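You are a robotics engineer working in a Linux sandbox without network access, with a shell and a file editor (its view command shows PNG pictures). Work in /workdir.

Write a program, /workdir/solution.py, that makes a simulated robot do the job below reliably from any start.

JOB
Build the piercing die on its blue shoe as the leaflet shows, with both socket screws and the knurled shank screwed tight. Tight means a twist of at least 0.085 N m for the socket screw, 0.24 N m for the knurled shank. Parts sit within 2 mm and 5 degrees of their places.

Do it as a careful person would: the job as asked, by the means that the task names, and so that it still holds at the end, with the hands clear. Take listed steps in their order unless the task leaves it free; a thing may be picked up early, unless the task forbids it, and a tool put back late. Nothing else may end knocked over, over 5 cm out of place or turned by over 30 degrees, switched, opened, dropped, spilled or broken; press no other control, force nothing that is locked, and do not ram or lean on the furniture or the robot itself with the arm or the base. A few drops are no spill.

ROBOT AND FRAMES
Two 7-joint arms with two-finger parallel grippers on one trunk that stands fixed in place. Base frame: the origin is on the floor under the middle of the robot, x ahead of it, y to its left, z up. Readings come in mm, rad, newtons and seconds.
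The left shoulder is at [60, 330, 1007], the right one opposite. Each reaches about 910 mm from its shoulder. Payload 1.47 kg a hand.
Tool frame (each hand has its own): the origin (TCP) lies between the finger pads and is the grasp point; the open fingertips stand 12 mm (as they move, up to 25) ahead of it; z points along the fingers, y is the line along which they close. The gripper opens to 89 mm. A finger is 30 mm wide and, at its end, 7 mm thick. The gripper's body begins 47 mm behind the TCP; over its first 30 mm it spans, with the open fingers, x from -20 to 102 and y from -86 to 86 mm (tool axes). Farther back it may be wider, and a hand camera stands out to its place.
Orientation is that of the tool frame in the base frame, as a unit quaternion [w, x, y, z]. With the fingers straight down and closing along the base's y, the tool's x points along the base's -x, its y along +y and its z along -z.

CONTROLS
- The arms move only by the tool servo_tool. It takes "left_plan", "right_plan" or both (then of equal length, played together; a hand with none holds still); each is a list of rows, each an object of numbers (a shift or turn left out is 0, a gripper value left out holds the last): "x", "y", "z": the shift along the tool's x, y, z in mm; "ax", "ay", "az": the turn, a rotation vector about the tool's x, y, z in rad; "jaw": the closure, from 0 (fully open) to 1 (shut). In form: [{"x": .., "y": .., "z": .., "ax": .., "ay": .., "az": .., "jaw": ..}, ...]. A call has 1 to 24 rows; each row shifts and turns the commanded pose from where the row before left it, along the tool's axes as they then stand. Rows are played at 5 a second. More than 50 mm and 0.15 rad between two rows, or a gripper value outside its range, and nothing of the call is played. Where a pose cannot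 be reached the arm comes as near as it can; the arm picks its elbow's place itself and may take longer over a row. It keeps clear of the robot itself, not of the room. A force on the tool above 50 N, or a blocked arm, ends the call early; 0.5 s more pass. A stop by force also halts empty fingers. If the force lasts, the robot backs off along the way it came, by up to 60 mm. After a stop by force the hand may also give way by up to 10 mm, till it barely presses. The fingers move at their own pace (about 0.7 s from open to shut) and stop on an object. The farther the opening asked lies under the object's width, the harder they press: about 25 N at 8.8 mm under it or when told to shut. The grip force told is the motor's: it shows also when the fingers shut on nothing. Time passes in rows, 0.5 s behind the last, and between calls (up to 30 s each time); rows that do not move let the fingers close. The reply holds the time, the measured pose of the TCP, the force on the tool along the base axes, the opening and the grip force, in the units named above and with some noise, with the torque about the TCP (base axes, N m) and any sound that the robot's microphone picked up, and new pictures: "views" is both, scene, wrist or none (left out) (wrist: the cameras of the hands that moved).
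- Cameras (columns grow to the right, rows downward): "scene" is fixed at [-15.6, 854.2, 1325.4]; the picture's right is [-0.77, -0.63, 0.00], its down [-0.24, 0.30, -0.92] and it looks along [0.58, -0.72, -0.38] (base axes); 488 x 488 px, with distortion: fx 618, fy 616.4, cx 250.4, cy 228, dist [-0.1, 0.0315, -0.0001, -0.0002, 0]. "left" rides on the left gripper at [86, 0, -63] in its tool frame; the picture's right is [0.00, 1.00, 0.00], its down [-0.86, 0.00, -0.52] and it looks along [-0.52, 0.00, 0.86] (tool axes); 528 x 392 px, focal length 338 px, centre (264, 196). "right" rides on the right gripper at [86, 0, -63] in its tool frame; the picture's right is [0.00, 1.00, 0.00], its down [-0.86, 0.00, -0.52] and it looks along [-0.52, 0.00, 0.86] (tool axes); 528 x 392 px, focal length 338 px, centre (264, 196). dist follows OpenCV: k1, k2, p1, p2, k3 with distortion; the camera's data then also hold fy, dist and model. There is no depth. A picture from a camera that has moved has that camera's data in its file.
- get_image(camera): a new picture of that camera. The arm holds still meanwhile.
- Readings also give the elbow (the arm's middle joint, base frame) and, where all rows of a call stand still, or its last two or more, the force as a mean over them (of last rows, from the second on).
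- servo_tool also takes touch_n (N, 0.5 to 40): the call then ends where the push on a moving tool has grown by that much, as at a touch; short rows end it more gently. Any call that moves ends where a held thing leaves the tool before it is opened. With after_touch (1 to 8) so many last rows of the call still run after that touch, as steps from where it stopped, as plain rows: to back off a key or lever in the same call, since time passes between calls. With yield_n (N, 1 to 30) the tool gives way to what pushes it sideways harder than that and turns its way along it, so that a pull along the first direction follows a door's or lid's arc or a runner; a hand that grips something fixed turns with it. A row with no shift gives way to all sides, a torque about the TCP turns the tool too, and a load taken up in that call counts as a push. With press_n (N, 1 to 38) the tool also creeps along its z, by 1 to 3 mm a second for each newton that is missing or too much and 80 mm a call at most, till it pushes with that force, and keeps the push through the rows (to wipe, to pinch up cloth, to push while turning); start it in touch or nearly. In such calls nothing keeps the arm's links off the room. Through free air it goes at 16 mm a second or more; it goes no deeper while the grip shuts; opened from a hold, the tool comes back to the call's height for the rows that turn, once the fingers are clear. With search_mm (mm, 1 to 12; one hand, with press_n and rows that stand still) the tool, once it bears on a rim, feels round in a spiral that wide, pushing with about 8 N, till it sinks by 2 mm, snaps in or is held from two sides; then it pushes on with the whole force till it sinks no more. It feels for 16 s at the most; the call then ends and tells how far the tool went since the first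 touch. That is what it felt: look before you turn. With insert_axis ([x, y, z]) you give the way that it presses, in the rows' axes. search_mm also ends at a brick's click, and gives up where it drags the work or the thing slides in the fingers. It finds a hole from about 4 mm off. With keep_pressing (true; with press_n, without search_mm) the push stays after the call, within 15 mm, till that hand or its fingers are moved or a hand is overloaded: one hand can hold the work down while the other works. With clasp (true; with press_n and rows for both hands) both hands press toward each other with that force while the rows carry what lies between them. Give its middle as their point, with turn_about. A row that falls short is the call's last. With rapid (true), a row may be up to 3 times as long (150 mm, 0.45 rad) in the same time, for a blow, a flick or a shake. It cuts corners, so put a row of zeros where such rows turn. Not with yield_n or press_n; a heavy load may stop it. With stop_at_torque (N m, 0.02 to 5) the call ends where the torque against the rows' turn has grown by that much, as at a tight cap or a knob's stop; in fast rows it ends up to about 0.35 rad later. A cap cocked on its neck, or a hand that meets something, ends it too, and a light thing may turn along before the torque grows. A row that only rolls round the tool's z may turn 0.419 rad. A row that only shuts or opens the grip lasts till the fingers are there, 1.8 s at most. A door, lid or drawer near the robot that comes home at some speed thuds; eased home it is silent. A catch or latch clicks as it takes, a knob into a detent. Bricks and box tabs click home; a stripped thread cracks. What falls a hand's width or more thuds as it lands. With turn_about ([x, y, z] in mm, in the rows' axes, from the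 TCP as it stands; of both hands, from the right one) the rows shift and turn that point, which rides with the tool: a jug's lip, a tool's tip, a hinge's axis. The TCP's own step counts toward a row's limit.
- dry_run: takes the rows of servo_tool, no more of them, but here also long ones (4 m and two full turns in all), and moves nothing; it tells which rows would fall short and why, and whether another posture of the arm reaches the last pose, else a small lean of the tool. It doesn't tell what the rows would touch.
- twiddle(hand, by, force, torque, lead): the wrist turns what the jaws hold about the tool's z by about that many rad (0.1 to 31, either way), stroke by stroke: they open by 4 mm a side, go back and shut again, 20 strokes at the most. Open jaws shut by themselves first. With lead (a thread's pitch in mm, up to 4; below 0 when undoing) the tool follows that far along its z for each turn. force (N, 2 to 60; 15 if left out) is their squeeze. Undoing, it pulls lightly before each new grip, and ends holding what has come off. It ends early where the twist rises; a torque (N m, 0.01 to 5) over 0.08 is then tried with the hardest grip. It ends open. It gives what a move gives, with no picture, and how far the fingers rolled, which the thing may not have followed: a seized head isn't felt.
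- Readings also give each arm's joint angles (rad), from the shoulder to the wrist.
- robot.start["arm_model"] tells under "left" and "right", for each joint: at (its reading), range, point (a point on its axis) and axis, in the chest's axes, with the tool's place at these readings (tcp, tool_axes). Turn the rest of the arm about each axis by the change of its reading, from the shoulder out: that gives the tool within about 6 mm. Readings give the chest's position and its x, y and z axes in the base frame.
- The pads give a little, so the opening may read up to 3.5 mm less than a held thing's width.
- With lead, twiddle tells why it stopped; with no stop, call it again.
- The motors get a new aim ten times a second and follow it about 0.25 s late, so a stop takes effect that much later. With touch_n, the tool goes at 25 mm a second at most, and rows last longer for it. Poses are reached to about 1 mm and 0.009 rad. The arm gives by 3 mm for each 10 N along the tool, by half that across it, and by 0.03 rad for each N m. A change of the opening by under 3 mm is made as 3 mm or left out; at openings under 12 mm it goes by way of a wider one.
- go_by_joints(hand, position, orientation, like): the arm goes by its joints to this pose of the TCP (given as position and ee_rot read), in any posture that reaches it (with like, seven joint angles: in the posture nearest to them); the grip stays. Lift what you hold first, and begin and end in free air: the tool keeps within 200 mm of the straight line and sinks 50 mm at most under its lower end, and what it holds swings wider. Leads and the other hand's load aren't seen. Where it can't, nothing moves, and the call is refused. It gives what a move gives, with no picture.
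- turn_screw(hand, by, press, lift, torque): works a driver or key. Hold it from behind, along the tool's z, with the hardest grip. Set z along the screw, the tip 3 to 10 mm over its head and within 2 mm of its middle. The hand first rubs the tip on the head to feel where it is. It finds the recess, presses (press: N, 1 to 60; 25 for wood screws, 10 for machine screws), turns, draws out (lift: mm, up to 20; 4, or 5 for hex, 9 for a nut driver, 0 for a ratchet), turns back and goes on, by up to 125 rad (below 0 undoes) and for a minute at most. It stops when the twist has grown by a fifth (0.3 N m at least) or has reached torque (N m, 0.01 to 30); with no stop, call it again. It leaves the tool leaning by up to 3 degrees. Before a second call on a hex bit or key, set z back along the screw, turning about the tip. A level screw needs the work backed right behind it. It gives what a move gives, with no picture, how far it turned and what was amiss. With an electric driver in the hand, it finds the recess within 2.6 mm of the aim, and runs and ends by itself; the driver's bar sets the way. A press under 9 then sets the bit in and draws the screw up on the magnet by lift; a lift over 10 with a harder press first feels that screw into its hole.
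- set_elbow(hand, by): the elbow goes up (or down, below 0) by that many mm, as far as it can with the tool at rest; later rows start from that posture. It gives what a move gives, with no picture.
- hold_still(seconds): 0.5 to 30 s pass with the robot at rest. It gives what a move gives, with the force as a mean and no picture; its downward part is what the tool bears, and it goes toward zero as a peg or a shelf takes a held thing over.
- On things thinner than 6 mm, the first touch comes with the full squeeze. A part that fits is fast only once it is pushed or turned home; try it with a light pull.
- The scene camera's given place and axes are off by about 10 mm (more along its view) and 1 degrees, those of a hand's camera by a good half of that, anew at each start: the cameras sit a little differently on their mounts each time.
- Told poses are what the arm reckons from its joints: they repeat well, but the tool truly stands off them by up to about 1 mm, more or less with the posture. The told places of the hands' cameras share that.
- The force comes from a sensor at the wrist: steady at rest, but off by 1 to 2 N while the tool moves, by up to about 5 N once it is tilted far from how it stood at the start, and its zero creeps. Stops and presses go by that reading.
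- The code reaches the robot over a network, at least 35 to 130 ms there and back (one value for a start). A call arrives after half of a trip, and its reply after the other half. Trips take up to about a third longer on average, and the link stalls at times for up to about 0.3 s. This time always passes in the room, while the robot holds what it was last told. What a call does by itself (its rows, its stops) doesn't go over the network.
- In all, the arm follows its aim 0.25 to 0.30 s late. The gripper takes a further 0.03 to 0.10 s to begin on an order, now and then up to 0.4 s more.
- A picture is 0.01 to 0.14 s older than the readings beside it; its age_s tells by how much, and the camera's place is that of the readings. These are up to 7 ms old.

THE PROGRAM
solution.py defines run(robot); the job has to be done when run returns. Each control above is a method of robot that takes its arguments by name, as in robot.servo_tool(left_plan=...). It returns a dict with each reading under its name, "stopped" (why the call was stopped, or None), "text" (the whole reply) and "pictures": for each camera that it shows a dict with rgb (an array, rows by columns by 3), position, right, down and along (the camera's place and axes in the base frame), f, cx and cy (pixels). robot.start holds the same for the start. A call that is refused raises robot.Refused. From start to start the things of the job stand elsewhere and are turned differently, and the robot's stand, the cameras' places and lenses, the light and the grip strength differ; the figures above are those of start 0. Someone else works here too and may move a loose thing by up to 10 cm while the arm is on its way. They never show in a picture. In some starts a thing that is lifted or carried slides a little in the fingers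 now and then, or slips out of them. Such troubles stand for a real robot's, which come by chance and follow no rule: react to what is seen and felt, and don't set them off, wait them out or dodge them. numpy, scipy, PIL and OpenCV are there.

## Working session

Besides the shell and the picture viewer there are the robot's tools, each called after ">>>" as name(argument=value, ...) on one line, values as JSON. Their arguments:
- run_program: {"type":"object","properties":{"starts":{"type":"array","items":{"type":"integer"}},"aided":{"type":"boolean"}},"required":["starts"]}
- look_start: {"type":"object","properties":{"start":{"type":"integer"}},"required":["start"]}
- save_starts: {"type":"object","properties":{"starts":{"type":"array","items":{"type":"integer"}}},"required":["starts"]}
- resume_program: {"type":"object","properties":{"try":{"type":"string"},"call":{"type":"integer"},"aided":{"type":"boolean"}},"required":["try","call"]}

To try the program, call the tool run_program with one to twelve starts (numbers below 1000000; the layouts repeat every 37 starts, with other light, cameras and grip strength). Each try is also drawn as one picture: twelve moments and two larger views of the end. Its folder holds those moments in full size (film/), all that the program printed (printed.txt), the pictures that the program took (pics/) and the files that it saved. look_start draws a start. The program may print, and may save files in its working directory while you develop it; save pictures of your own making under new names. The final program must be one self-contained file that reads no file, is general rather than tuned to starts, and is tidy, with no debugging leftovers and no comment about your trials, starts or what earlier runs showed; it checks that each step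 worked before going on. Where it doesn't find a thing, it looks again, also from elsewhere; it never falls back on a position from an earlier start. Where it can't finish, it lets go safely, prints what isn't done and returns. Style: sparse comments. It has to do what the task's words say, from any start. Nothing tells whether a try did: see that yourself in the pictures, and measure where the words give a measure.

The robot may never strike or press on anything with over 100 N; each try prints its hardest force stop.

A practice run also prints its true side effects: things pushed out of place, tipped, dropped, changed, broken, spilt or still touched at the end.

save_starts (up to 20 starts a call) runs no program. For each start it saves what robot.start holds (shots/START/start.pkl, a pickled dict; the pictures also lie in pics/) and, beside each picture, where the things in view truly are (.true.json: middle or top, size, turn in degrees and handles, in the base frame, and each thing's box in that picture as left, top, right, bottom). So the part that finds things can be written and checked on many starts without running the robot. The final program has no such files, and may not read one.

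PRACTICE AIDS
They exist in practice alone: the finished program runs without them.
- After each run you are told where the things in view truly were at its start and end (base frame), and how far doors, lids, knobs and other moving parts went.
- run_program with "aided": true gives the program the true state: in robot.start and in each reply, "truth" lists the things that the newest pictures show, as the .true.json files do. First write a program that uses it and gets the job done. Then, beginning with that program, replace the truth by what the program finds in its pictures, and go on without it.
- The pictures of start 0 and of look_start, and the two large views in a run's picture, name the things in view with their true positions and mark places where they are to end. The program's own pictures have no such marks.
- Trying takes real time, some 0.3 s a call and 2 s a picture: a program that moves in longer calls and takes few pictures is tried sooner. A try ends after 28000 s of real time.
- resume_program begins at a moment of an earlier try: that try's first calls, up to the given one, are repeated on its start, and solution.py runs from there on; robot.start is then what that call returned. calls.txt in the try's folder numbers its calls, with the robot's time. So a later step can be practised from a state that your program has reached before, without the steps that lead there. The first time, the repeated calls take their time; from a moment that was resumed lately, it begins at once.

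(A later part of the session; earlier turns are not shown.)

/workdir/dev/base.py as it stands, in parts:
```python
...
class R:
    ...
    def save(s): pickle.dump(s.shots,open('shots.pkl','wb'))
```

```bash
cd /workdir; ls runs/003_start0 runs/003_start0/pics; cat runs/003_start0/calls.txt | cut -c1-300; python3 - <<'E'
import pickle
S=pickle.load(open('runs/003_start0/shots.pkl','rb'))
for i,s in enumerate(S):
    print(i,s['last']['text'] if i in (0,1,7,8) else '', s['pic']['position'])
E
```

```text
runs/003_start0:
calls.txt
film
film.png
pics
printed.txt
shots.pkl
solution.py

runs/003_start0/pics:
000_left.json
000_left.png
000_right.json
000_right.png
000_scene.json
000_scene.png
003_right.json
003_right.png
006_right.json
006_right.png
008_right.json
008_right.png
010_right.json
010_right.png
012_right.json
012_right.png
015_right.json
015_right.png
017_right.json
017_right.png
019_right.json
019_right.png
021_right.json
021_right.png
025_left.json
025_left.png
027_left.json
027_left.png
030_left.json
030_left.png
032_left.json
032_left.png
1 1.6 s servo_tool
2 4.0 s servo_tool
3 4.1 s get_image
4 5.6 s servo_tool
5 5.8 s get_image
6 6.7 s servo_tool
7 6.8 s get_image
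8 9.1 s servo_tool
9 9.2 s get_image
10 10.4 s servo_tool
11 10.6 s get_image
12 12.7 s servo_tool
13 12.8 s get_image
14 14.3 s servo_tool
15 14.4 s get_image
16 15.8 s servo_tool
17 15.9 s get_image
18 16.9 s servo_tool
19 17.1 s get_image
20 19.6 s servo_tool
21 22.4 s servo_tool
22 22.5 s get_image
23 24.4 s servo_tool
24 24.5 s get_image
25 25.8 s servo_tool
26 25.9 s get_image
27 27.1 s servo_tool
28 27.3 s get_image
0 t: 4.0
left_position: [449.9, 299.9, 999.8]
left_ee_rot: [0.0, 0.0, 1.0, 0.0]
left_ft_force: [0.0, 0.0, -0.1]
left_torque: [-0.01, 0.01, 0.0]
left_width: 88.8
left_grasp_force: 0.0
left_joint angles: [0.545, -0.312, -0.417, 2.236, -0.134, 1.196, -2.948]
left_elbow: [33.0, 371.1, 1301.0]
right_position: [688.5, -43.2, 967.4]
right_ee_rot: [0.001, 0.001, 1.0, 0.0]
right_ft_force: [-0.1, 0.4, 0.3]
right_torque: [-0.05, -0.01, 0.0]
right_width: 88.8
right_grasp_force: 0.0
right_joint angles: [0.497, 1.086, -0.349, 0.384, 0.311, 1.689, -2.773]
right_elbow: [317.1, -211.0, 1100.1]
right hand out of reach, approached as far as the arm can: row 7 (row 7: the arm is stretched; short by 35.0 mm and 0.0 rad)
right joints allow a turn about the tool's z of: [5.934, -0.349]
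chest position: [0.1, -0.1, 1007.0]
chest axes: [[1.0, 0.0, 0.0], [0.0, 1.0, 0.0], [0.0, 0.0, 1.0]] [ 602.7  -41.8 1031.5]
1 t: 5.6
left_position: [449.8, 300.0, 999.8]
left_ee_rot: [0.0, 0.0, 1.0, 0.0]
left_ft_force: [0.2, 0.1, 0.1]
left_torque: [-0.02, 0.04, 0.0]
left_width: 88.8
left_grasp_force: 0.1
left_joint angles: [0.545, -0.312, -0.417, 2.238, -0.134, 1.196, -2.948]
left_elbow: [33.0, 371.1, 1301.0]
right_position: [793.7, -34.3, 962.4]
right_ee_rot: [0.203, -0.002, 0.979, 0.001]
right_ft_force: [-0.6, 0.7, -0.2]
right_torque: [-0.1, -0.1, -0.02]
right_width: 88.8
right_grasp_force: 0.1
right_joint angles: [0.485, 1.114, -0.227, 0.485, 0.047, 1.175, -2.733]
right_elbow: [318.0, -206.9, 1091.0]
right hand out of reach, approached as far as the arm can: row 4 (row 4: the arm is stretched; short by 24.0 mm and 0.07 rad)
right joints allow a turn about the tool's z of: [5.934, -0.349]
chest position: [0.1, -0.1, 1007.0]
chest axes: [[1.0, 0.0, 0.0], [0.0, 1.0, 0.0], [0.0, 0.0, 1.0]] [690.1 -33.6 986.7]
2  [689.4 -33.7 986.9]
3  [604.7 -29.3 924.2]
4  [604.1 -28.2 863.4]
5  [ 495.  -290.3  884.2]
6  [ 634.4 -279.9  982.8]
7 t: 15.8
left_position: [450.0, 300.2, 999.8]
left_ee_rot: [0.0, -0.001, 1.0, 0.0]
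left_ft_force: [0.2, -0.2, -0.1]
left_torque: [0.02, 0.02, 0.01]
left_width: 88.8
left_grasp_force: 0.0
left_joint angles: [0.543, -0.312, -0.419, 2.236, -0.134, 1.196, -2.948]
left_elbow: [33.0, 371.1, 1301.0]
right_position: [764.1, -231.6, 895.0]
right_ee_rot: [0.001, 0.0, 1.0, -0.002]
right_ft_force: [-0.1, -0.1, -0.2]
right_torque: [0.01, -0.01, 0.01]
right_width: 88.8
right_grasp_force: 0.0
right_joint angles: [0.133, 1.197, 0.035, 0.375, -0.035, 1.567, -2.995]
right_elbow: [349.0, -289.0, 1065.0]
right hand out of reach, approached as far as the arm can: row 2 (row 2: the arm is stretched; short by 17.0 mm and 0.0 rad)
right joints allow a turn about the tool's z of: [6.109, 0.0]
chest position: [0.1, -0.1, 1007.0]
chest axes: [[1.0, 0.0, 0.0], [0.0, 1.0, 0.0], [0.0, 0.0, 1.0]] [ 678.4 -230.5  959. ]
8 t: 16.9
left_position: [450.1, 299.9, 999.8]
left_ee_rot: [0.0, 0.0, 1.0, 0.0]
left_ft_force: [0.3, -0.1, -0.1]
left_torque: [0.01, 0.04, 0.01]
left_width: 88.8
left_grasp_force: 0.0
left_joint angles: [0.545, -0.312, -0.417, 2.236, -0.134, 1.196, -2.948]
left_elbow: [33.0, 371.1, 1301.0]
right_position: [763.7, -229.5, 894.9]
right_ee_rot: [0.001, 0.001, 1.0, -0.001]
right_ft_force: [0.0, -0.1, -0.1]
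right_torque: [0.02, 0.0, 0.0]
right_width: 88.8
right_grasp_force: 0.1
right_joint angles: [0.136, 1.206, 0.035, 0.361, -0.035, 1.574, -2.991]
right_elbow: [349.0, -288.3, 1063.0]
right hand out of reach, approached as far as the arm can: row 1 (row 1: the arm is stretched; short by 38.0 mm and 0.0 rad)
right joints allow a turn about the tool's z of: [6.109, 0.0]
chest position: [0.1, -0.1, 1007.0]
chest axes: [[1.0, 0.0, 0.0], [0.0, 1.0, 0.0], [0.0, 0.0, 1.0]] [ 678.  -228.3  958.6]
9  [ 633.8  190.6 1014.9]
10  [614.  190.3 952.1]
11  [513.2 184.6 952.8]
12  [513.9 184.7 872.8]
```

View /workdir/runs/003_start0/film.png

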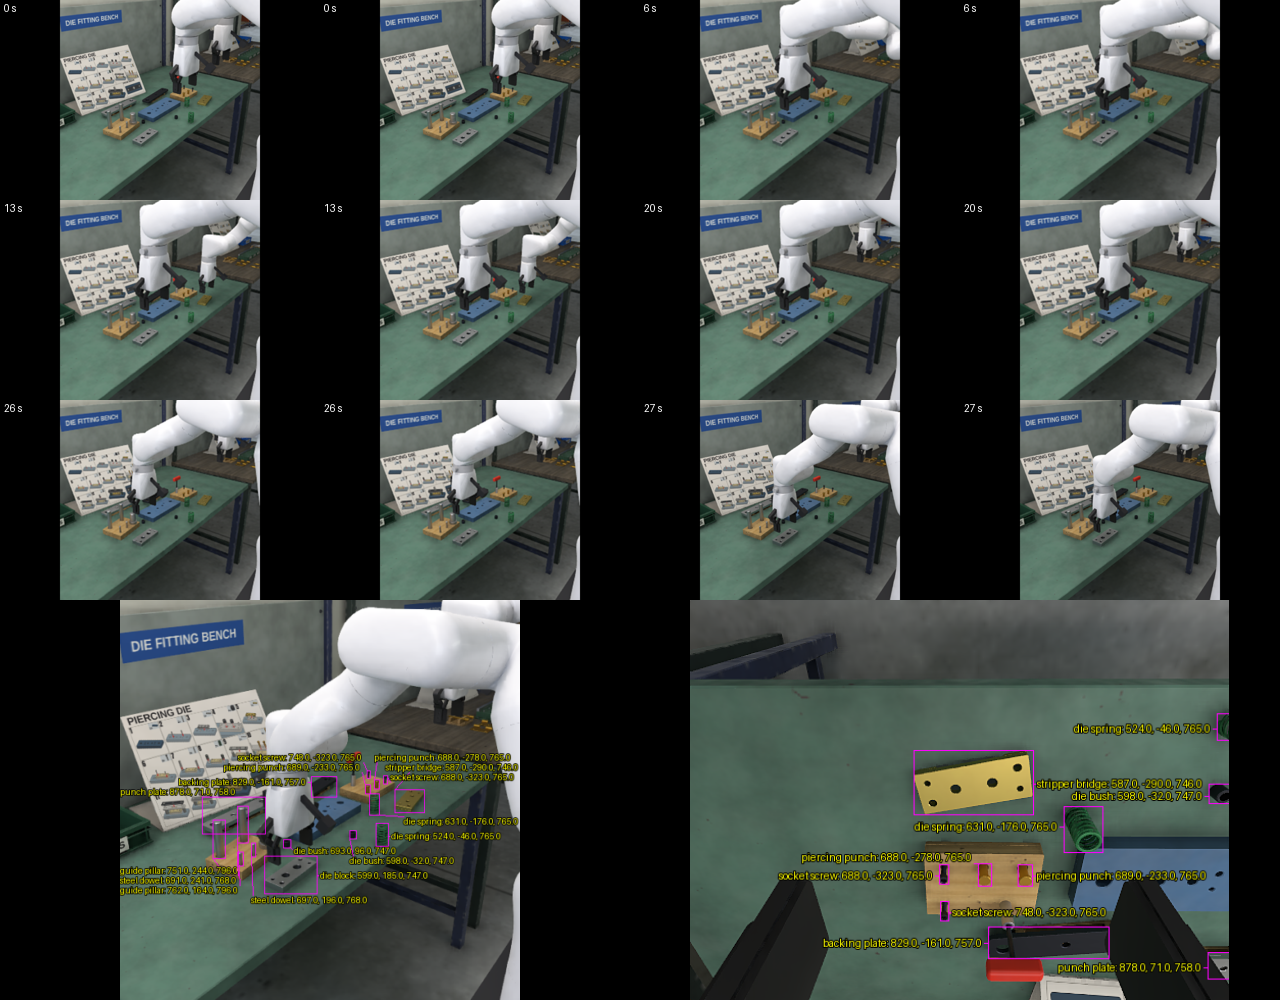

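```bash
cd /workdir; cat > dev/mont.py <<'E'
import sys,pickle,numpy as np
from PIL import Image,ImageDraw
def mont(ims,cols,out,scale=1,labels=None):
    ims=[Image.fromarray(i) if isinstance(i,np.ndarray) else i for i in ims]
    w=int(max(i.size[0] for i in ims)*scale); h=int(max(i.size[1] for i in ims)*scale)
    W=Image.new('RGB',(w*cols,h*((len(ims)+cols-1)//cols)))
    for k,i in enumerate(ims):
        i=i.resize((int(i.size[0]*scale),int(i.size[1]*scale)),Image.LANCZOS)
        if labels: ImageDraw.Draw(i).text((3,3),str(labels[k]),fill=(255,255,0))
        W.paste(i,((k%cols)*w,(k//cols)*h))
    W.save(out)
if __name__=='__main__':
    S=pickle.load(open(sys.argv[1]+'/shots.pkl','rb'))
    idx=eval(sys.argv[2]) if sys.argv[2]!='all' else range(len(S))
    mont([S[i]['pic']['rgb'] for i in idx],int(sys.argv[3]),'pics/a.png',float(sys.argv[4]),[f"{i} {S[i]['tag']}" for i in idx])
E
python3 dev/mont.py runs/003_start0 "[0,1,3,4,5,6,7,9,10]" 3 1.2
```

```text
(no output)
```

View /workdir/pics/a.png

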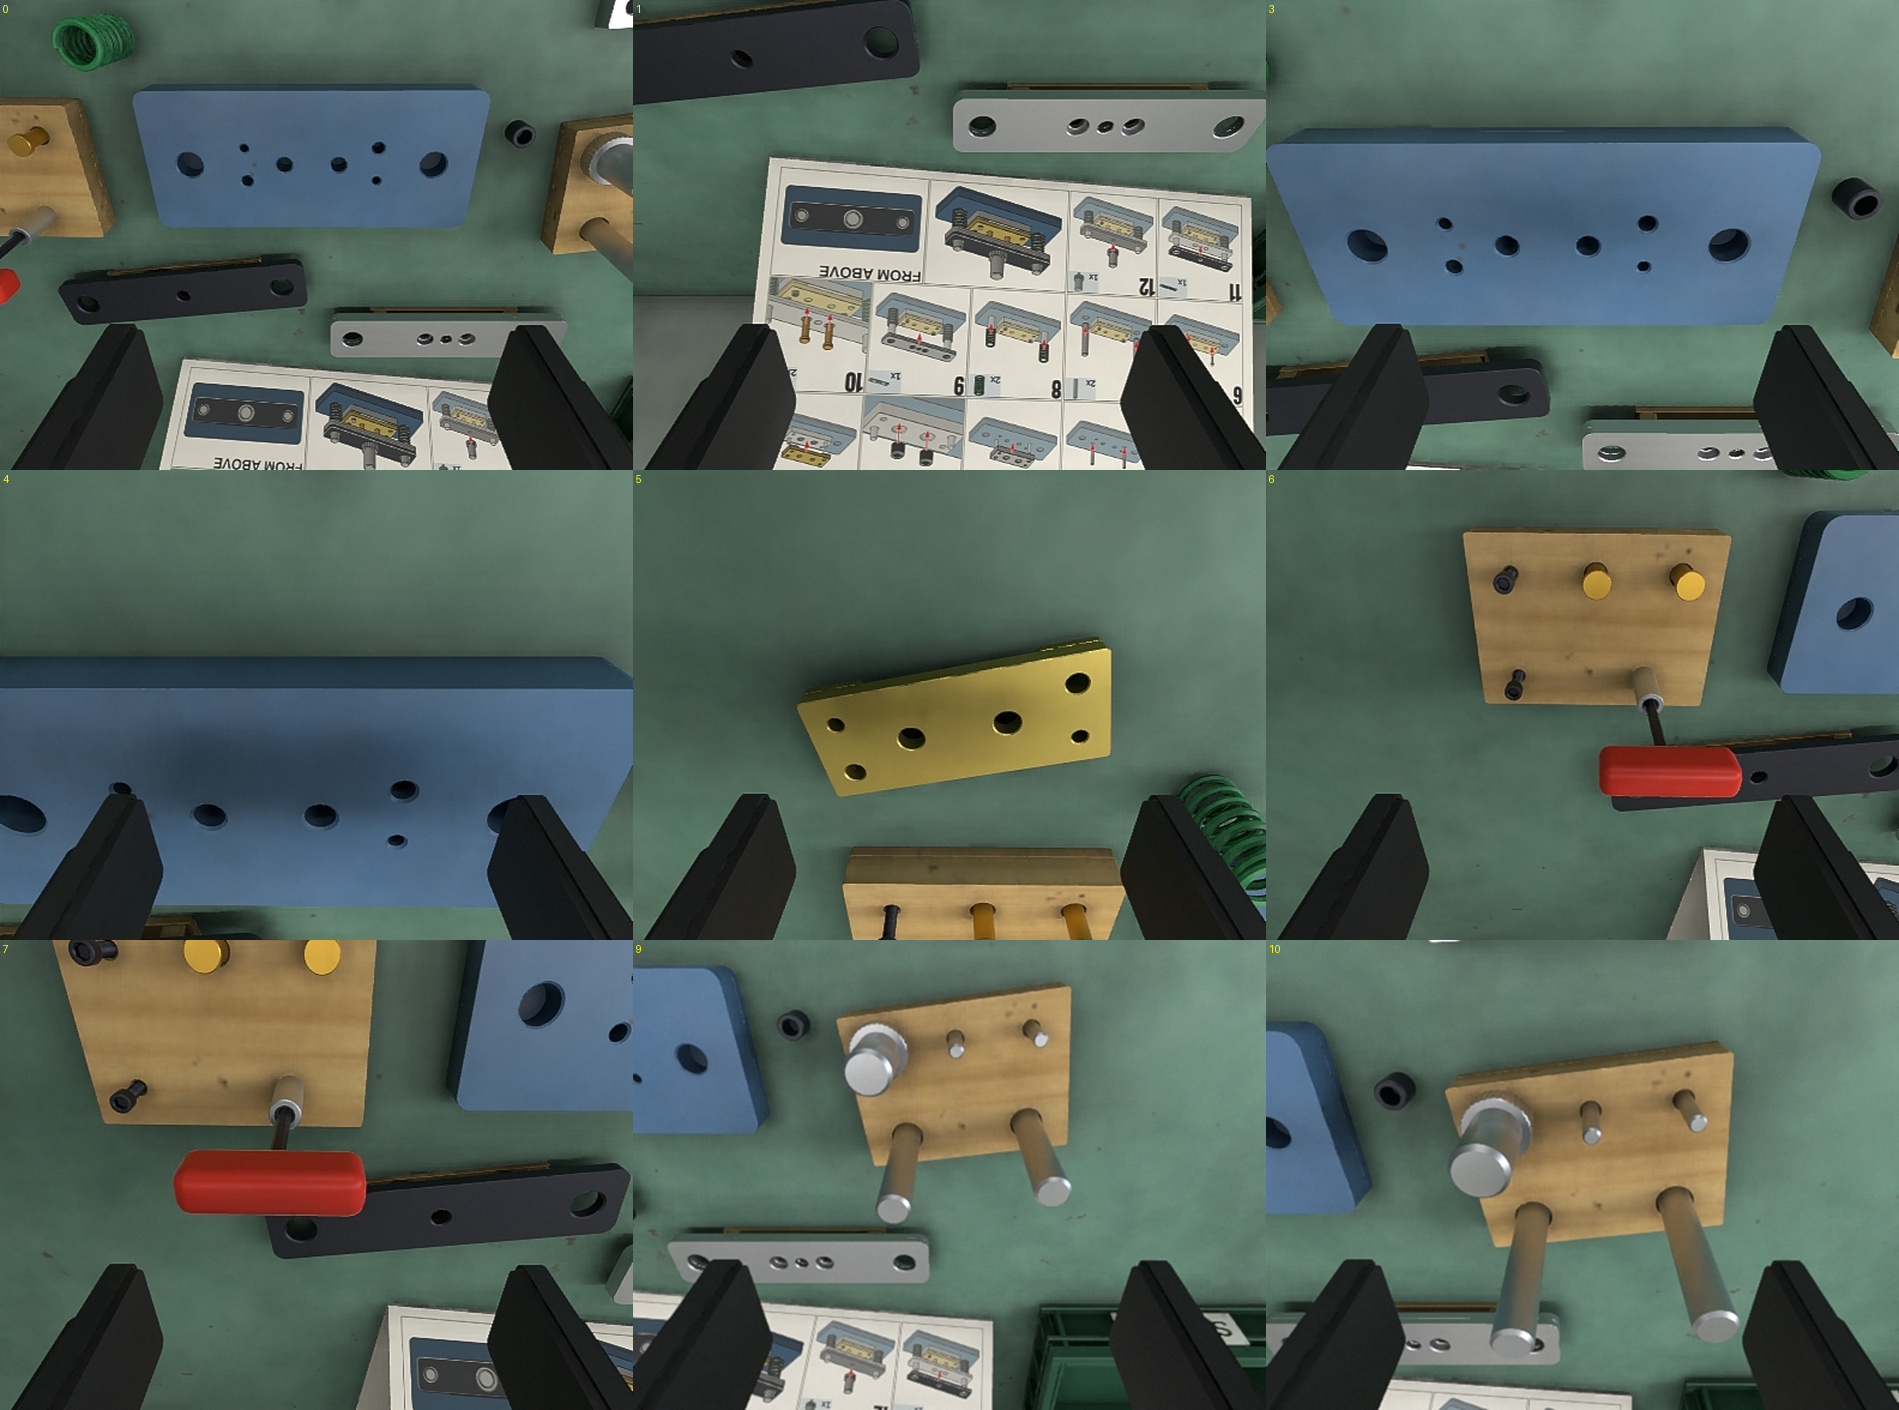

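```bash
cd /workdir; cat > dev/base.py <<'E'
import numpy as np, pickle, math
from scipy.spatial.transform import Rotation as Rot

def q2R(q): return Rot.from_quat([q[1],q[2],q[3],q[0]]).as_matrix()
def rv(v): return Rot.from_rotvec(v).as_matrix()
def Rz(a): return rv([0,0,a])
def ori(head=0.,tilt=0.,roll=0.):
    return Rz(math.radians(head))@np.diag([1.,-1,-1])@rv([0,math.radians(tilt),0])@rv([math.radians(roll),0,0])
class R:
    def __init__(s,robot):
        s.r=robot; s.last=robot.start; s.shots=[]
    def pose(s,h): return np.array(s.last[h+'_position']),q2R(s.last[h+'_ee_rot'])
    def rows(s,h,p,Rm,step=45,turn=0.14):
        p0,R0=s.pose(h); p=np.array(p,float)
        v=Rot.from_matrix(R0.T@Rm).as_rotvec()
        n=max(1,int(np.ceil(max(np.linalg.norm(p-p0)/step,np.linalg.norm(v)/turn))))
        out=[]
        for i in range(n):
            Ri=R0@rv(v*i/n)
            d=Ri.T@(p-p0)/n
            out.append(dict(x=d[0],y=d[1],z=d[2],ax=v[0]/n,ay=v[1]/n,az=v[2]/n))
        return [{k:float(v) for k,v in r.items()} for r in out]
    def extra(s):
        return [l for l in s.last['text'].split('\n') if not l.startswith(('t:','left_','right_','chest'))]
    def go(s,h,p,Rm,step=45,pad=0,**kw):
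        rows=s.rows(h,p,Rm,step)+[{}]*pad
        while rows:
            s.last=s.r.servo_tool(**{h+'_plan':rows[:24]},**kw); rows=rows[24:]
        pp,RR=s.pose(h)
        print('go',h,np.round(p,1),'err',np.round(pp-p,2),np.round(Rot.from_matrix(RR@Rm.T).as_rotvec(),4),s.last['stopped'],s.last['t'],s.last[h+'_ft_force'],s.last[h+'_joint angles'],s.extra())
    def play(s,h,rows,**kw):
        s.last=s.r.servo_tool(**{h+'_plan':rows},**kw)
        print('play',h,s.last[h+'_position'],s.last[h+'_ee_rot'],s.last[h+'_width'],s.last[h+'_grasp_force'],s.last['stopped'],s.last['t'],s.last[h+'_ft_force'],s.last[h+'_torque'],s.extra())
    def shot(s,h,tag=''):
        r=s.r.get_image(camera=h)
        s.shots.append(dict(tag=tag,hand=h,pic=r['pictures'][h],reply={k:v for k,v in r.items() if k!='pictures'},last={k:v for k,v in s.last.items() if k!='pictures'}))
        return r
    def save(s): pickle.dump(s.shots,open('shots.pkl','wb'))
E
cat dev/base.py > solution.py; cat >> solution.py <<'E'
def run(robot):
    a=R(robot)
    a.go('right',[450,-350,1000],ori(180))
    for p,t in (([780,50,1000],-40),([850,60,1010],-60),([850,60,930],-60)):
        a.go('left',p,ori(165,t)); a.shot('left','leaflet')
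    a.go('left',[700,60,950],ori(165,-40))
    a.go('left',[500,250,1000],ori(180))
    a.go('right',[700,-50,950],ori(190,-40))
    for p,t in (([850,-110,1010],-60),([850,-110,930],-60),([800,-160,850],-40),([790,-160,835],-45)):
        a.go('right',p,ori(190,t)); a.shot('right','leaflet')
    a.go('right',[650,-160,950],ori(180,-20))
    a.go('right',[450,-350,1000],ori(180))
    a.play('left',[{'az':math.pi/8}]*8)
    a.play('right',[{'az':math.pi/8}]*8)
    a.go('left',[700,100,950],ori(-20,30));a.shot('left')
    a.go('left',[830,100,850],ori(-18,50));a.shot('left')
    a.go('left',[850,100,800],ori(-18,52));a.shot('left')
    a.go('left',[830,100,900],ori(-18,50))
    a.go('left',[700,0,880],ori(-25,30));a.shot('left')
    a.go('left',[720,-30,810],ori(-25,30));a.shot('left')
    a.shot('scene')
    for i in range(3):
        a.play('left',[{}]*2); a.shot('left')
    for i in range(5):
        a.play('left',[{'y':0.3}])
    for i in range(5):
        a.play('left',[{'y':-1.},{},{}])
    for j in (0.25,0.5,0.75,0.9,1):
        a.play('left',[{'jaw':j}]); a.shot('left',str(j))
    a.shot('scene')
    a.save()
E
```

```text
(no output)
```

>>> run_program(starts=[0], aided=true)

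```text
start 0: the program ran to its end; ended at 58 s after 61 calls; force stops 0; side effects: none; picture: runs/004_start0/film.png
truly, at the start (base frame, mm): die block middle [599.0, 185.0, 747.0], turned -87.0 degrees; stripper bridge middle [587.0, -290.0, 746.0], turned -79.0 degrees; punch plate middle [878.0, 71.0, 758.0], turned -90.0 degrees; backing plate middle [829.0, -161.0, 757.0], turned -83.0 degrees; guide pillar middle [751.0, 244.0, 796.0], turned -82.0 degrees; die spring middle [524.0, -46.0, 765.0], turned -101.0 degrees; steel dowel middle [691.0, 241.0, 768.0], turned -82.0 degrees; die bush middle [693.0, 96.0, 747.0], turned -115.0 degrees; piercing punch middle [689.0, -233.0, 765.0], turned -91.0 degrees; guide pillar middle [762.0, 164.0, 796.0], turned -82.0 degrees; die spring middle [631.0, -176.0, 765.0], turned -86.0 degrees; steel dowel middle [697.0, 196.0, 768.0], turned -82.0 degrees; die bush middle [598.0, -32.0, 747.0], turned -113.0 degrees; piercing punch middle [688.0, -278.0, 765.0], turned -91.0 degrees; socket screw middle [688.0, -323.0, 765.0], turned -91.0 degrees; socket screw middle [748.0, -323.0, 765.0], turned -91.0 degrees
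truly, at the end (base frame, mm): die block middle [599.0, 185.0, 747.0], turned -87.0 degrees; stripper bridge middle [587.0, -290.0, 746.0], turned -79.0 degrees; punch plate middle [878.0, 71.0, 758.0], turned -90.0 degrees; backing plate middle [829.0, -161.0, 757.0], turned -83.0 degrees; guide pillar middle [751.0, 244.0, 796.0], turned -82.0 degrees; die spring middle [524.0, -46.0, 765.0], turned -101.0 degrees; steel dowel middle [691.0, 241.0, 768.0], turned -82.0 degrees; die bush middle [693.0, 96.0, 747.0], turned -115.0 degrees; piercing punch middle [689.0, -233.0, 765.0], turned -91.0 degrees; guide pillar middle [762.0, 164.0, 796.0], turned -82.0 degrees; die spring middle [631.0, -176.0, 765.0], turned -86.0 degrees; steel dowel middle [697.0, 196.0, 768.0], turned -82.0 degrees; die bush middle [598.0, -32.0, 747.0], turned -113.0 degrees; piercing punch middle [688.0, -278.0, 765.0], turned -91.0 degrees; socket screw middle [687.0, -323.0, 765.0], turned -91.0 degrees; socket screw middle [747.0, -324.0, 765.0], turned -91.0 degrees
002, 0.514, 0.858, 0.001] 88.8 0.1 None 42.3 [0.4, -0.2, 0.2] [0.03, 0.06, 0.0] ["left joints allow a turn about the tool's z of: [0.0, -6.109]"]
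play left [500.4, 250.2, 998.6] [0.002, 0.514, 0.858, 0.001] 88.8 0.0 None 43.2 [0.4, 0.0, -0.2] [0.0, 0.06, 0.0] ["left joints allow a turn about the tool's z of: [0.0, -6.109]"]
play left [500.3, 250.0, 998.9] [0.002, 0.514, 0.858, 0.001] 88.8 0.0 None 44.0 [0.1, 0.0, -0.1] [0.0, 0.03, 0.01] ["left joints allow a turn about the tool's z of: [0.0, -6.109]"]
play left [500.3, 250.2, 998.7] [0.002, 0.514, 0.858, 0.001] 88.8 0.0 None 44.9 [0.2, 0.0, -0.2] [0.0, 0.04, 0.0] ["left joints allow a turn about the tool's z of: [0.0, -6.109]"]
play left [499.5, 249.2, 998.9] [0.002, 0.514, 0.858, 0.001] 88.8 0.1 None 46.2 [0.3, -0.1, 0.0] [0.0, 0.05, 0.0] ["left joints allow a turn about the tool's z of: [0.0, -6.109]"]
play left [498.7, 248.9, 999.4] [0.002, 0.514, 0.858, 0.001] 88.8 0.1 None 47.5 [0.2, -0.2, -0.1] [0.03, 0.04, 0.0] ["left joints allow a turn about the tool's z of: [0.0, -6.109]"]
play left [497.9, 248.2, 999.1] [0.002, 0.514, 0.858, 0.001] 88.8 0.1 None 48.7 [0.1, -0.1, -0.1] [0.02, 0.02, 0.01] ["left joints allow a turn about the tool's z of: [0.0, -6.109]"]
play left [497.2, 247.4, 999.2] [0.002, 0.514, 0.858, 0.001] 88.8 0.0 None 50.0 [-0.1, -0.3, -0.1] [0.04, 0.0, 0.01] ["left joints allow a turn about the tool's z of: [0.0, -6.109]"]
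play left [495.8, 247.8, 999.3] [0.002, 0.514, 0.858, 0.001] 88.8 0.0 None 51.3 [0.0, -0.2, 0.0] [0.04, 0.0, 0.0] ["left joints allow a turn about the tool's z of: [0.0, -6.109]"]
play left [495.8, 247.8, 999.3] [0.002, 0.514, 0.858, 0.001] 66.8 0.0 None 52.3 [0.1, -0.3, 0.0] [0.04, 0.02, 0.0] ["left joints allow a turn about the tool's z of: [0.0, -6.109]"]
play left [495.8, 247.8, 999.3] [0.002, 0.514, 0.858, 0.001] 44.8 0.0 None 53.8 [0.1, -0.2, 0.0] [0.03, 0.02, 0.0] ["left joints allow a turn about the tool's z of: [0.0, -6.109]"]
play left [495.8, 247.8, 999.3] [0.002, 0.514, 0.858, 0.001] 22.0 0.1 None 55.0 [0.0, -0.3, 0.0] [0.05, 0.0, 0.01] ["left joints allow a turn about the tool's z of: [0.0, -6.109]"]
play left [495.8, 247.8, 999.3] [0.002, 0.514, 0.858, 0.001] 8.0 0.0 None 56.2 [0.1, -0.3, 0.0] [0.04, 0.02, 0.0] ["left joints allow a turn about the tool's z of: [0.0, -6.109]"]
play left [495.8, 247.8, 999.3] [0.002, 0.514, 0.858, 0.001] 0.0 20.3 None 57.4 [0.0, -0.2, 0.1] [0.03, 0.01, 0.01] ["left joints allow a turn about the tool's z of: [0.0, -6.109]"]
```

```bash
cd /workdir; cut -c1-420 runs/004_start0/printed.txt | head -32; python3 dev/mont.py runs/004_start0 "range(7)" 3 1.2
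```

```text
go right [ 450 -350 1000] err [ 0.1 -0.3 -0.3] [ 0.004 -0.     0.002] None 1.6 [0.1, 0.1, 0.0] [0.738, -0.382, -0.695, 2.232, -0.255, 1.218, -2.974] ["right joints allow a turn about the tool's z of: [6.283, -0.873]"]
go left [ 780   50 1000] err [ 0.3 -0.2 -1. ] [ 0.0049  0.0062 -0.0013] None 4.0 [-1.5, 1.0, -0.6] [0.45, 0.627, -0.093, 1.377, -0.072, 0.456, -2.96] ["left joints allow a turn about the tool's z of: [0.524, -6.283]"]
go left [ 850   60 1010] err [-0.1  0.5  0.9] [-0.0046 -0.0095  0.0027] None 5.6 [-2.7, 1.1, -1.4] [0.363, 0.808, -0.094, 1.278, -0.342, 0.002, -2.721] ["left joints allow a turn about the tool's z of: [0.873, -6.283]"]
go left [850  60 930] err [-0.7  1.1  0.4] [ 0.0018  0.0032 -0.0015] None 7.8 [-2.8, 1.1, -1.1] [0.405, 0.934, -0.182, 1.292, -0.36, -0.127, -2.644] ["left joints allow a turn about the tool's z of: [1.047, -6.283]"]
go left [700  60 950] err [ 0.3 -1.6 -0.2] [ 0.0005  0.0022 -0.0028] None 10.2 [-1.5, 0.8, -0.5] [0.386, 0.424, 0.002, 1.831, -0.4, 0.211, -2.655] ["left joints allow a turn about the tool's z of: [0.698, -6.283]"]
go left [ 500  250 1000] err [-0.4 -0.2 -0.5] [-0.    -0.006  0.002] None 12.5 [0.2, 0.0, 0.0] [0.112, -0.099, 0.066, 2.058, 0.005, 1.178, -2.964] ["left joints allow a turn about the tool's z of: [0.0, -5.934]"]
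go right [700 -50 950] err [ 0.   0.4 -0.2] [-0.0021  0.0056 -0.0003] None 15.1 [-0.5, 1.0, 1.0] [0.817, 0.471, -0.433, 1.815, -0.044, 0.227, -2.784] ["right joints allow a turn about the tool's z of: [6.283, -0.873]"]
go right [ 850 -110 1010] err [-1.1  1.8  2. ] [ 0.0029 -0.0021  0.0051] None 16.5 [-2.1, 2.2, 2.1] [0.379, 0.749, -0.183, 1.379, -0.288, -0.026, -2.71] ["right joints allow a turn about the tool's z of: [6.283, -0.873]"]
go right [ 850 -110  930] err [ 0.9 -1.7 -0.3] [-0.0003  0.0004 -0.0059] None 17.9 [-1.6, 1.5, 1.8] [0.442, 0.897, -0.302, 1.389, -0.284, -0.173, -2.618] ["right joints allow a turn about the tool's z of: [6.283, -1.222]"]
go right [ 800 -160  850] err [ 0.8 -1.2 -0.4] [ 0.0012 -0.0024 -0.0016] None 19.4 [-0.9, 0.5, 0.6] [0.157, 0.794, 0.051, 1.548, -0.384, 0.106, -2.766] ["right joints allow a turn about the tool's z of: [6.283, -0.698]"]
go right [ 790 -160  835] err [-0.4  0.8 -0.6] [-0.0024 -0.0019  0.0043] None 20.6 [-0.9, 1.2, 1.1] [0.262, 0.801, -0.099, 1.646, -0.412, -0.099, -2.672] ["right joints allow a turn about the tool's z of: [6.283, -1.047]"]
go right [ 650 -160  950] err [ 0.2 -0.3  1.2] [ 0.0016 -0.0029  0.0023] None 22.6 [-0.2, 0.1, 0.0] [0.175, 0.276, 0.143, 1.855, -0.223, 0.686, -2.69] ["right joints allow a turn about the tool's z of: [6.283, -0.349]"]
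go right [ 450 -350 1000] err [-1.1  1.  -0.1] [ 0.002  0.002 -0.002] None 24.8 [0.1, 0.0, 0.0] [0.449, -0.321, -0.443, 2.239, -0.145, 1.201, -3.061] ["right joints allow a turn about the tool's z of: [6.283, 0.0]"]
play left [499.5, 249.5, 998.8] [0.002, 0.515, 0.857, 0.0] 88.8 0.1 None 28.6 [0.1, -0.3, 0.3] [0.04, 0.03, 0.01] ['left hand out of reach, approached as far as the arm can: row 3 (row 3: joint 7 at its end (1 is at the shoulder); short by 0.0 mm and 0.105 rad)', "left joints allow a turn about the tool's z of: [0.0, -6.283]"]
play right [449.4, -349.2, 1000.3] [-0.001, 1.0, -0.004, -0.003] 88.8 0.0 None 30.8 [0.0, -0.1, 0.1] [0.02, 0.0, 0.0] ["right joints allow a turn about the tool's z of: [3.142, -3.142]"]
go left [700 100 950] err [-200.5  149.5   48.9] [-0.5131  0.4386  2.3411] None 31.7 [0.2, -0.2, 0.1] [2.445, -1.778, -0.74, 1.915, -1.499, 2.417, -3.063] ['left hand out of reach, approached as far as the arm can: row 1 (row 1: joint 7 at its end (1 is at the shoulder); short by 14.0 mm and 0.14 rad)', "left joints allow a turn about the tool's z of: [0.0, -6.283]"]
go left [830 100 850] err [-330.5  149.4  148.9] [-0.849   0.7047  2.1875] None 32.7 [0.3, -0.3, 0.3] [2.445, -1.778, -0.74, 1.915, -1.499, 2.417, -3.063] ['left hand out of reach, approached as far as the arm can: row 1 (row 1: joint 7 at its end (1 is at the shoulder); short by 22.0 mm and 0.14 rad)', "left joints allow a turn about the tool's z of: [0.0, -6.283]"]
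go left [850 100 800] err [-350.5  149.4  198.9] [-0.8816  0.732   2.1722] None 33.7 [0.5, -0.3, 0.0] [2.445, -1.778, -0.74, 1.915, -1.499, 2.417, -3.063] ['left hand out of reach, approached as far as the arm can: row 1 (row 1: joint 7 at its end (1 is at the shoulder); short by 24.0 mm and 0.14 rad)', "left joints allow a turn about the tool's z of: [0.0, -6.283]"]
go left [830 100 900] err [-330.5  149.5   98.9] [-0.849   0.7047  2.1875] None 34.7 [0.2, -0.4, 0.1] [2.445, -1.778, -0.74, 1.915, -1.499, 2.417, -3.063] ['left hand out of reach, approached as far as the arm can: row 1 (row 1: joint 7 at its end (1 is at the shoulder); short by 21.0 mm and 0.14 rad)', "left joints allow a turn about the tool's z of: [0.0, -6.283]"]
go left [700   0 880] err [-200.5  249.5  118.9] [-0.5031  0.4695  2.4246] None 35.6 [0.2, -0.4, 0.2] [2.445, -1.778, -0.74, 1.915, -1.499, 2.417, -3.063] ['left hand out of reach, approached as far as the arm can: row 1 (row 1: joint 7 at its end (1 is at the shoulder); short by 18.0 mm and 0.14 rad)', "left joints allow a turn about the tool's z of: [0.0, -6.283]"]
go left [720 -30 810] err [-220.5  279.4  188.9] [-0.5031  0.4695  2.4246] None 36.6 [0.4, -0.4, 0.0] [2.445, -1.778, -0.74, 1.915, -1.499, 2.417, -3.063] ['left hand out of reach, approached as far as the arm can: row 1 (row 1: joint 7 at its end (1 is at the shoulder); short by 21.0 mm and 0.14 rad)', "left joints allow a turn about the tool's z of: [0.0, -6.283]"]
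play left [499.5, 249.5, 998.9] [0.002, 0.514, 0.858, 0.001] 88.8 0.0 None 38.0 [0.3, -0.4, 0.1] [0.05, 0.05, 0.01] ["left joints allow a turn about the tool's z of: [0.0, -6.283]"]
play left [499.5, 249.4, 998.9] [0.002, 0.514, 0.858, 0.001] 88.8 0.0 None 39.2 [0.3, -0.4, 0.1] [0.06, 0.06, 0.0] ["left joints allow a turn about the tool's z of: [0.0, -6.283]"]
play left [499.5, 249.4, 998.9] [0.002, 0.514, 0.858, 0.001] 88.8 0.2 None 40.4 [0.2, -0.3, 0.1] [0.03, 0.05, 0.0] ["left joints allow a turn about the tool's z of: [0.0, -6.283]"]
play left [499.4, 249.4, 998.9] [0.002, 0.514, 0.858, 0.001] 88.8 0.0 None 41.4 [0.3, -0.3, 0.0] [0.04, 0.04, 0.0] ["left joints allow a turn about the tool's z of: [0.0, -6.109]"]
play left [499.5, 249.5, 998.9] [0.002, 0.514, 0.858, 0.001] 88.8 0.1 None 42.3 [0.4, -0.2, 0.2] [0.03, 0.06, 0.0] ["left joints allow a turn about the tool's z of: [0.0, -6.109]"]
play left [500.4, 250.2, 998.6] [0.002, 0.514, 0.858, 0.001] 88.8 0.0 None 43.2 [0.4, 0.0, -0.2] [0.0, 0.06, 0.0] ["left joints allow a turn about the tool's z of: [0.0, -6.109]"]
play left [500.3, 250.0, 998.9] [0.002, 0.514, 0.858, 0.001] 88.8 0.0 None 44.0 [0.1, 0.0, -0.1] [0.0, 0.03, 0.01] ["left joints allow a turn about the tool's z of: [0.0, -6.109]"]
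play left [500.3, 250.2, 998.7] [0.002, 0.514, 0.858, 0.001] 88.8 0.0 None 44.9 [0.2, 0.0, -0.2] [0.0, 0.04, 0.0] ["left joints allow a turn about the tool's z of: [0.0, -6.109]"]
play left [499.5, 249.2, 998.9] [0.002, 0.514, 0.858, 0.001] 88.8 0.1 None 46.2 [0.3, -0.1, 0.0] [0.0, 0.05, 0.0] ["left joints allow a turn about the tool's z of: [0.0, -6.109]"]
play left [498.7, 248.9, 999.4] [0.002, 0.514, 0.858, 0.001] 88.8 0.1 None 47.5 [0.2, -0.2, -0.1] [0.03, 0.04, 0.0] ["left joints allow a turn about the tool's z of: [0.0, -6.109]"]
play left [497.9, 248.2, 999.1] [0.002, 0.514, 0.858, 0.001] 88.8 0.1 None 48.7 [0.1, -0.1, -0.1] [0.02, 0.02, 0.01] ["left joints allow a turn about the tool's z of: [0.0, -6.109]"]
```

View /workdir/pics/a.png

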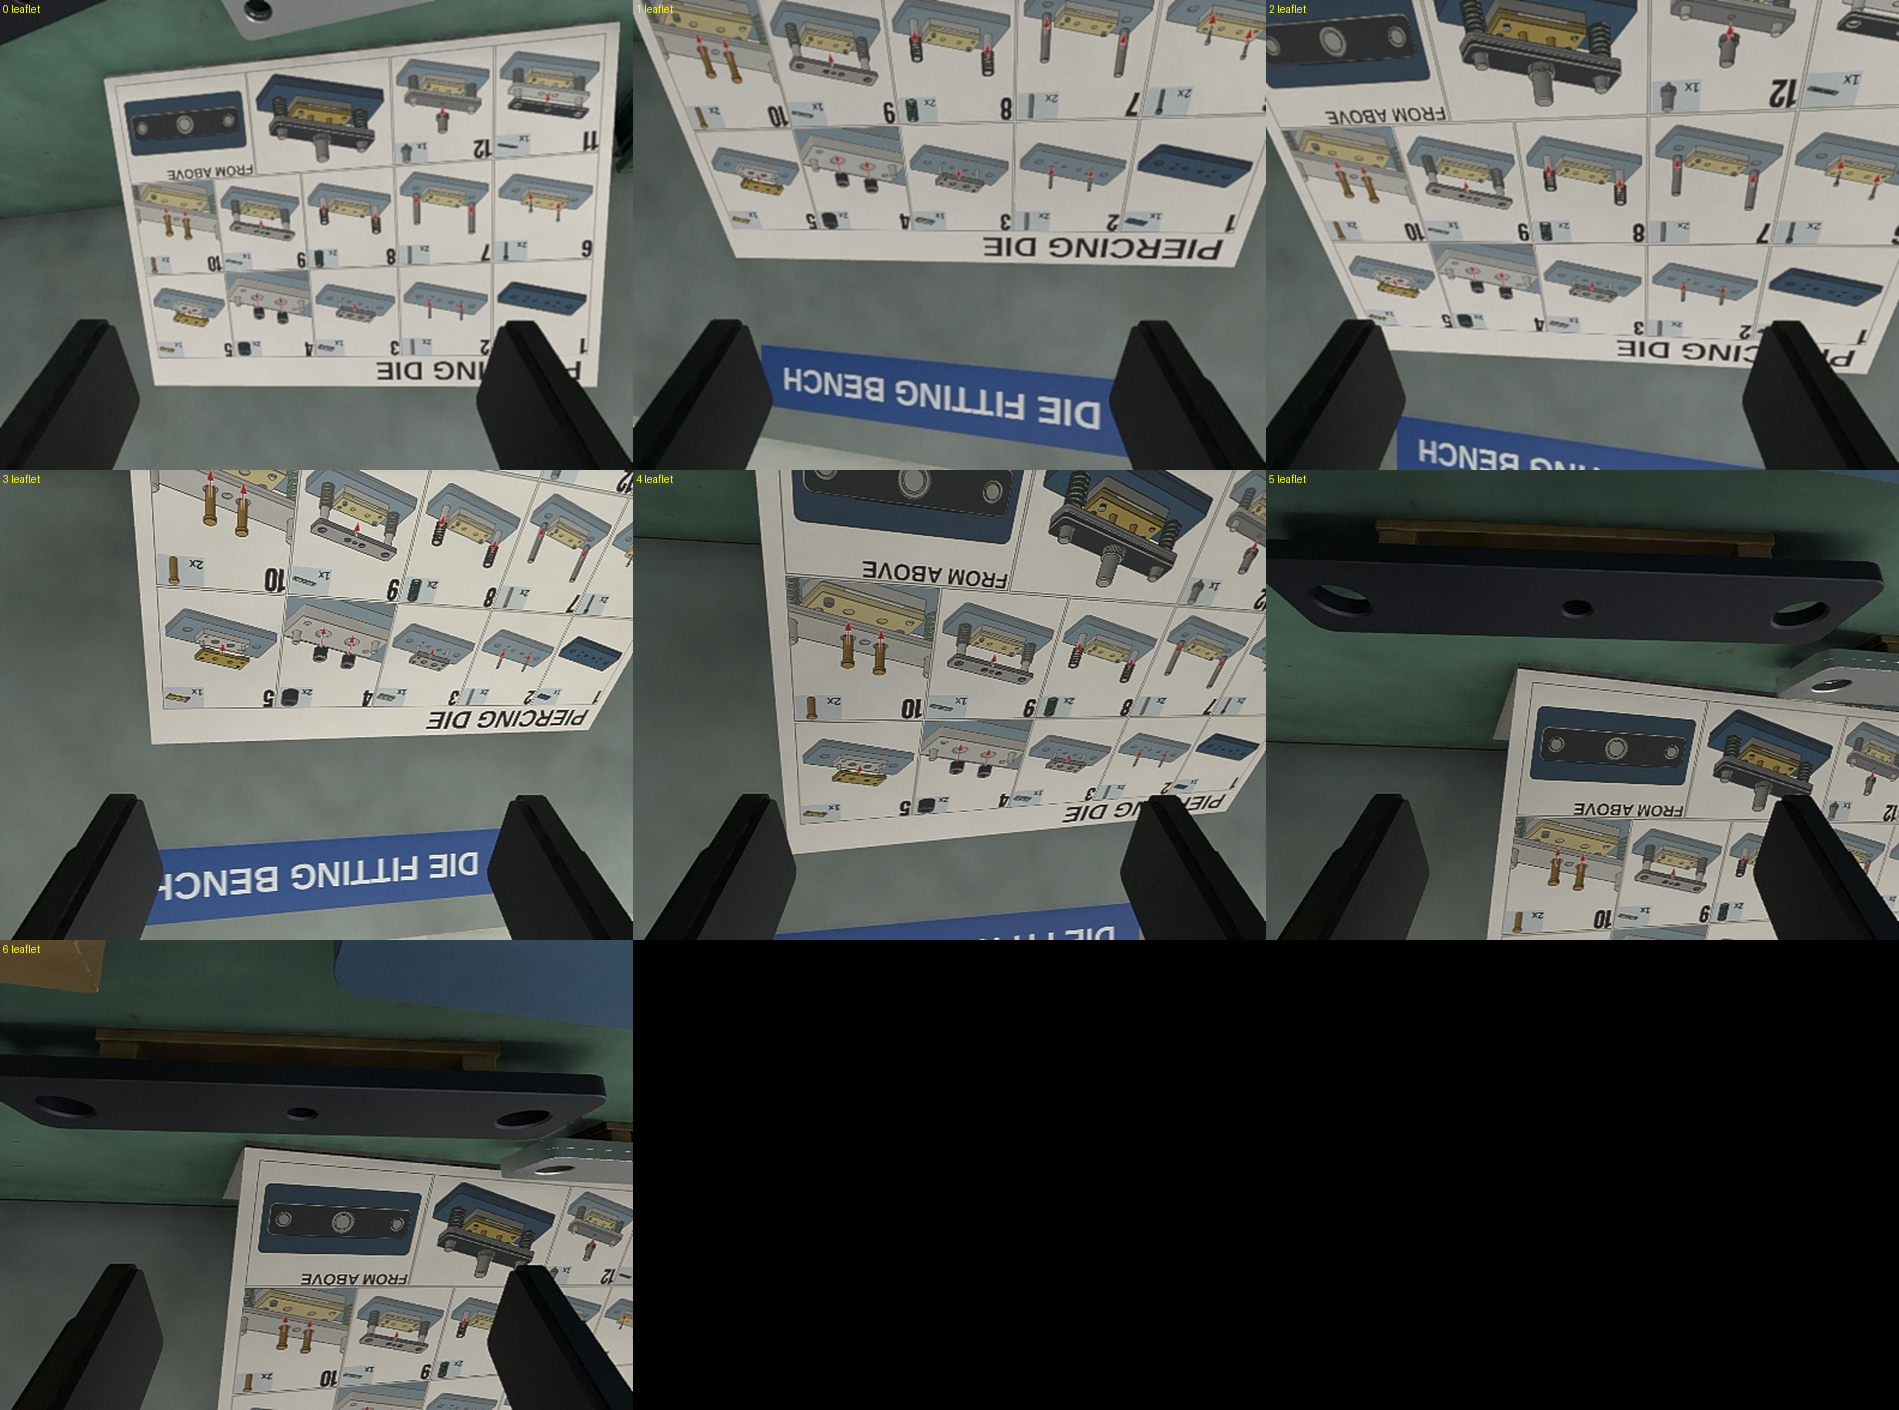

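```bash
cd /workdir; python3 - <<'E'
import pickle,numpy as np
from PIL import Image
S=pickle.load(open('runs/004_start0/shots.pkl','rb'))
W=Image.new('RGB',(1900,1500))
a=Image.fromarray(S[1]['pic']['rgb'][::-1,::-1]).crop((0,165,528,392)).resize((1848,794),Image.LANCZOS)
b=Image.fromarray(S[0]['pic']['rgb'][::-1,::-1]).crop((10,190,440,375)).resize((1634,703),Image.LANCZOS)
W.paste(a,(0,0));W.paste(b,(0,797));W.save('pics/a.png')
E
```

```text
(no output)
```

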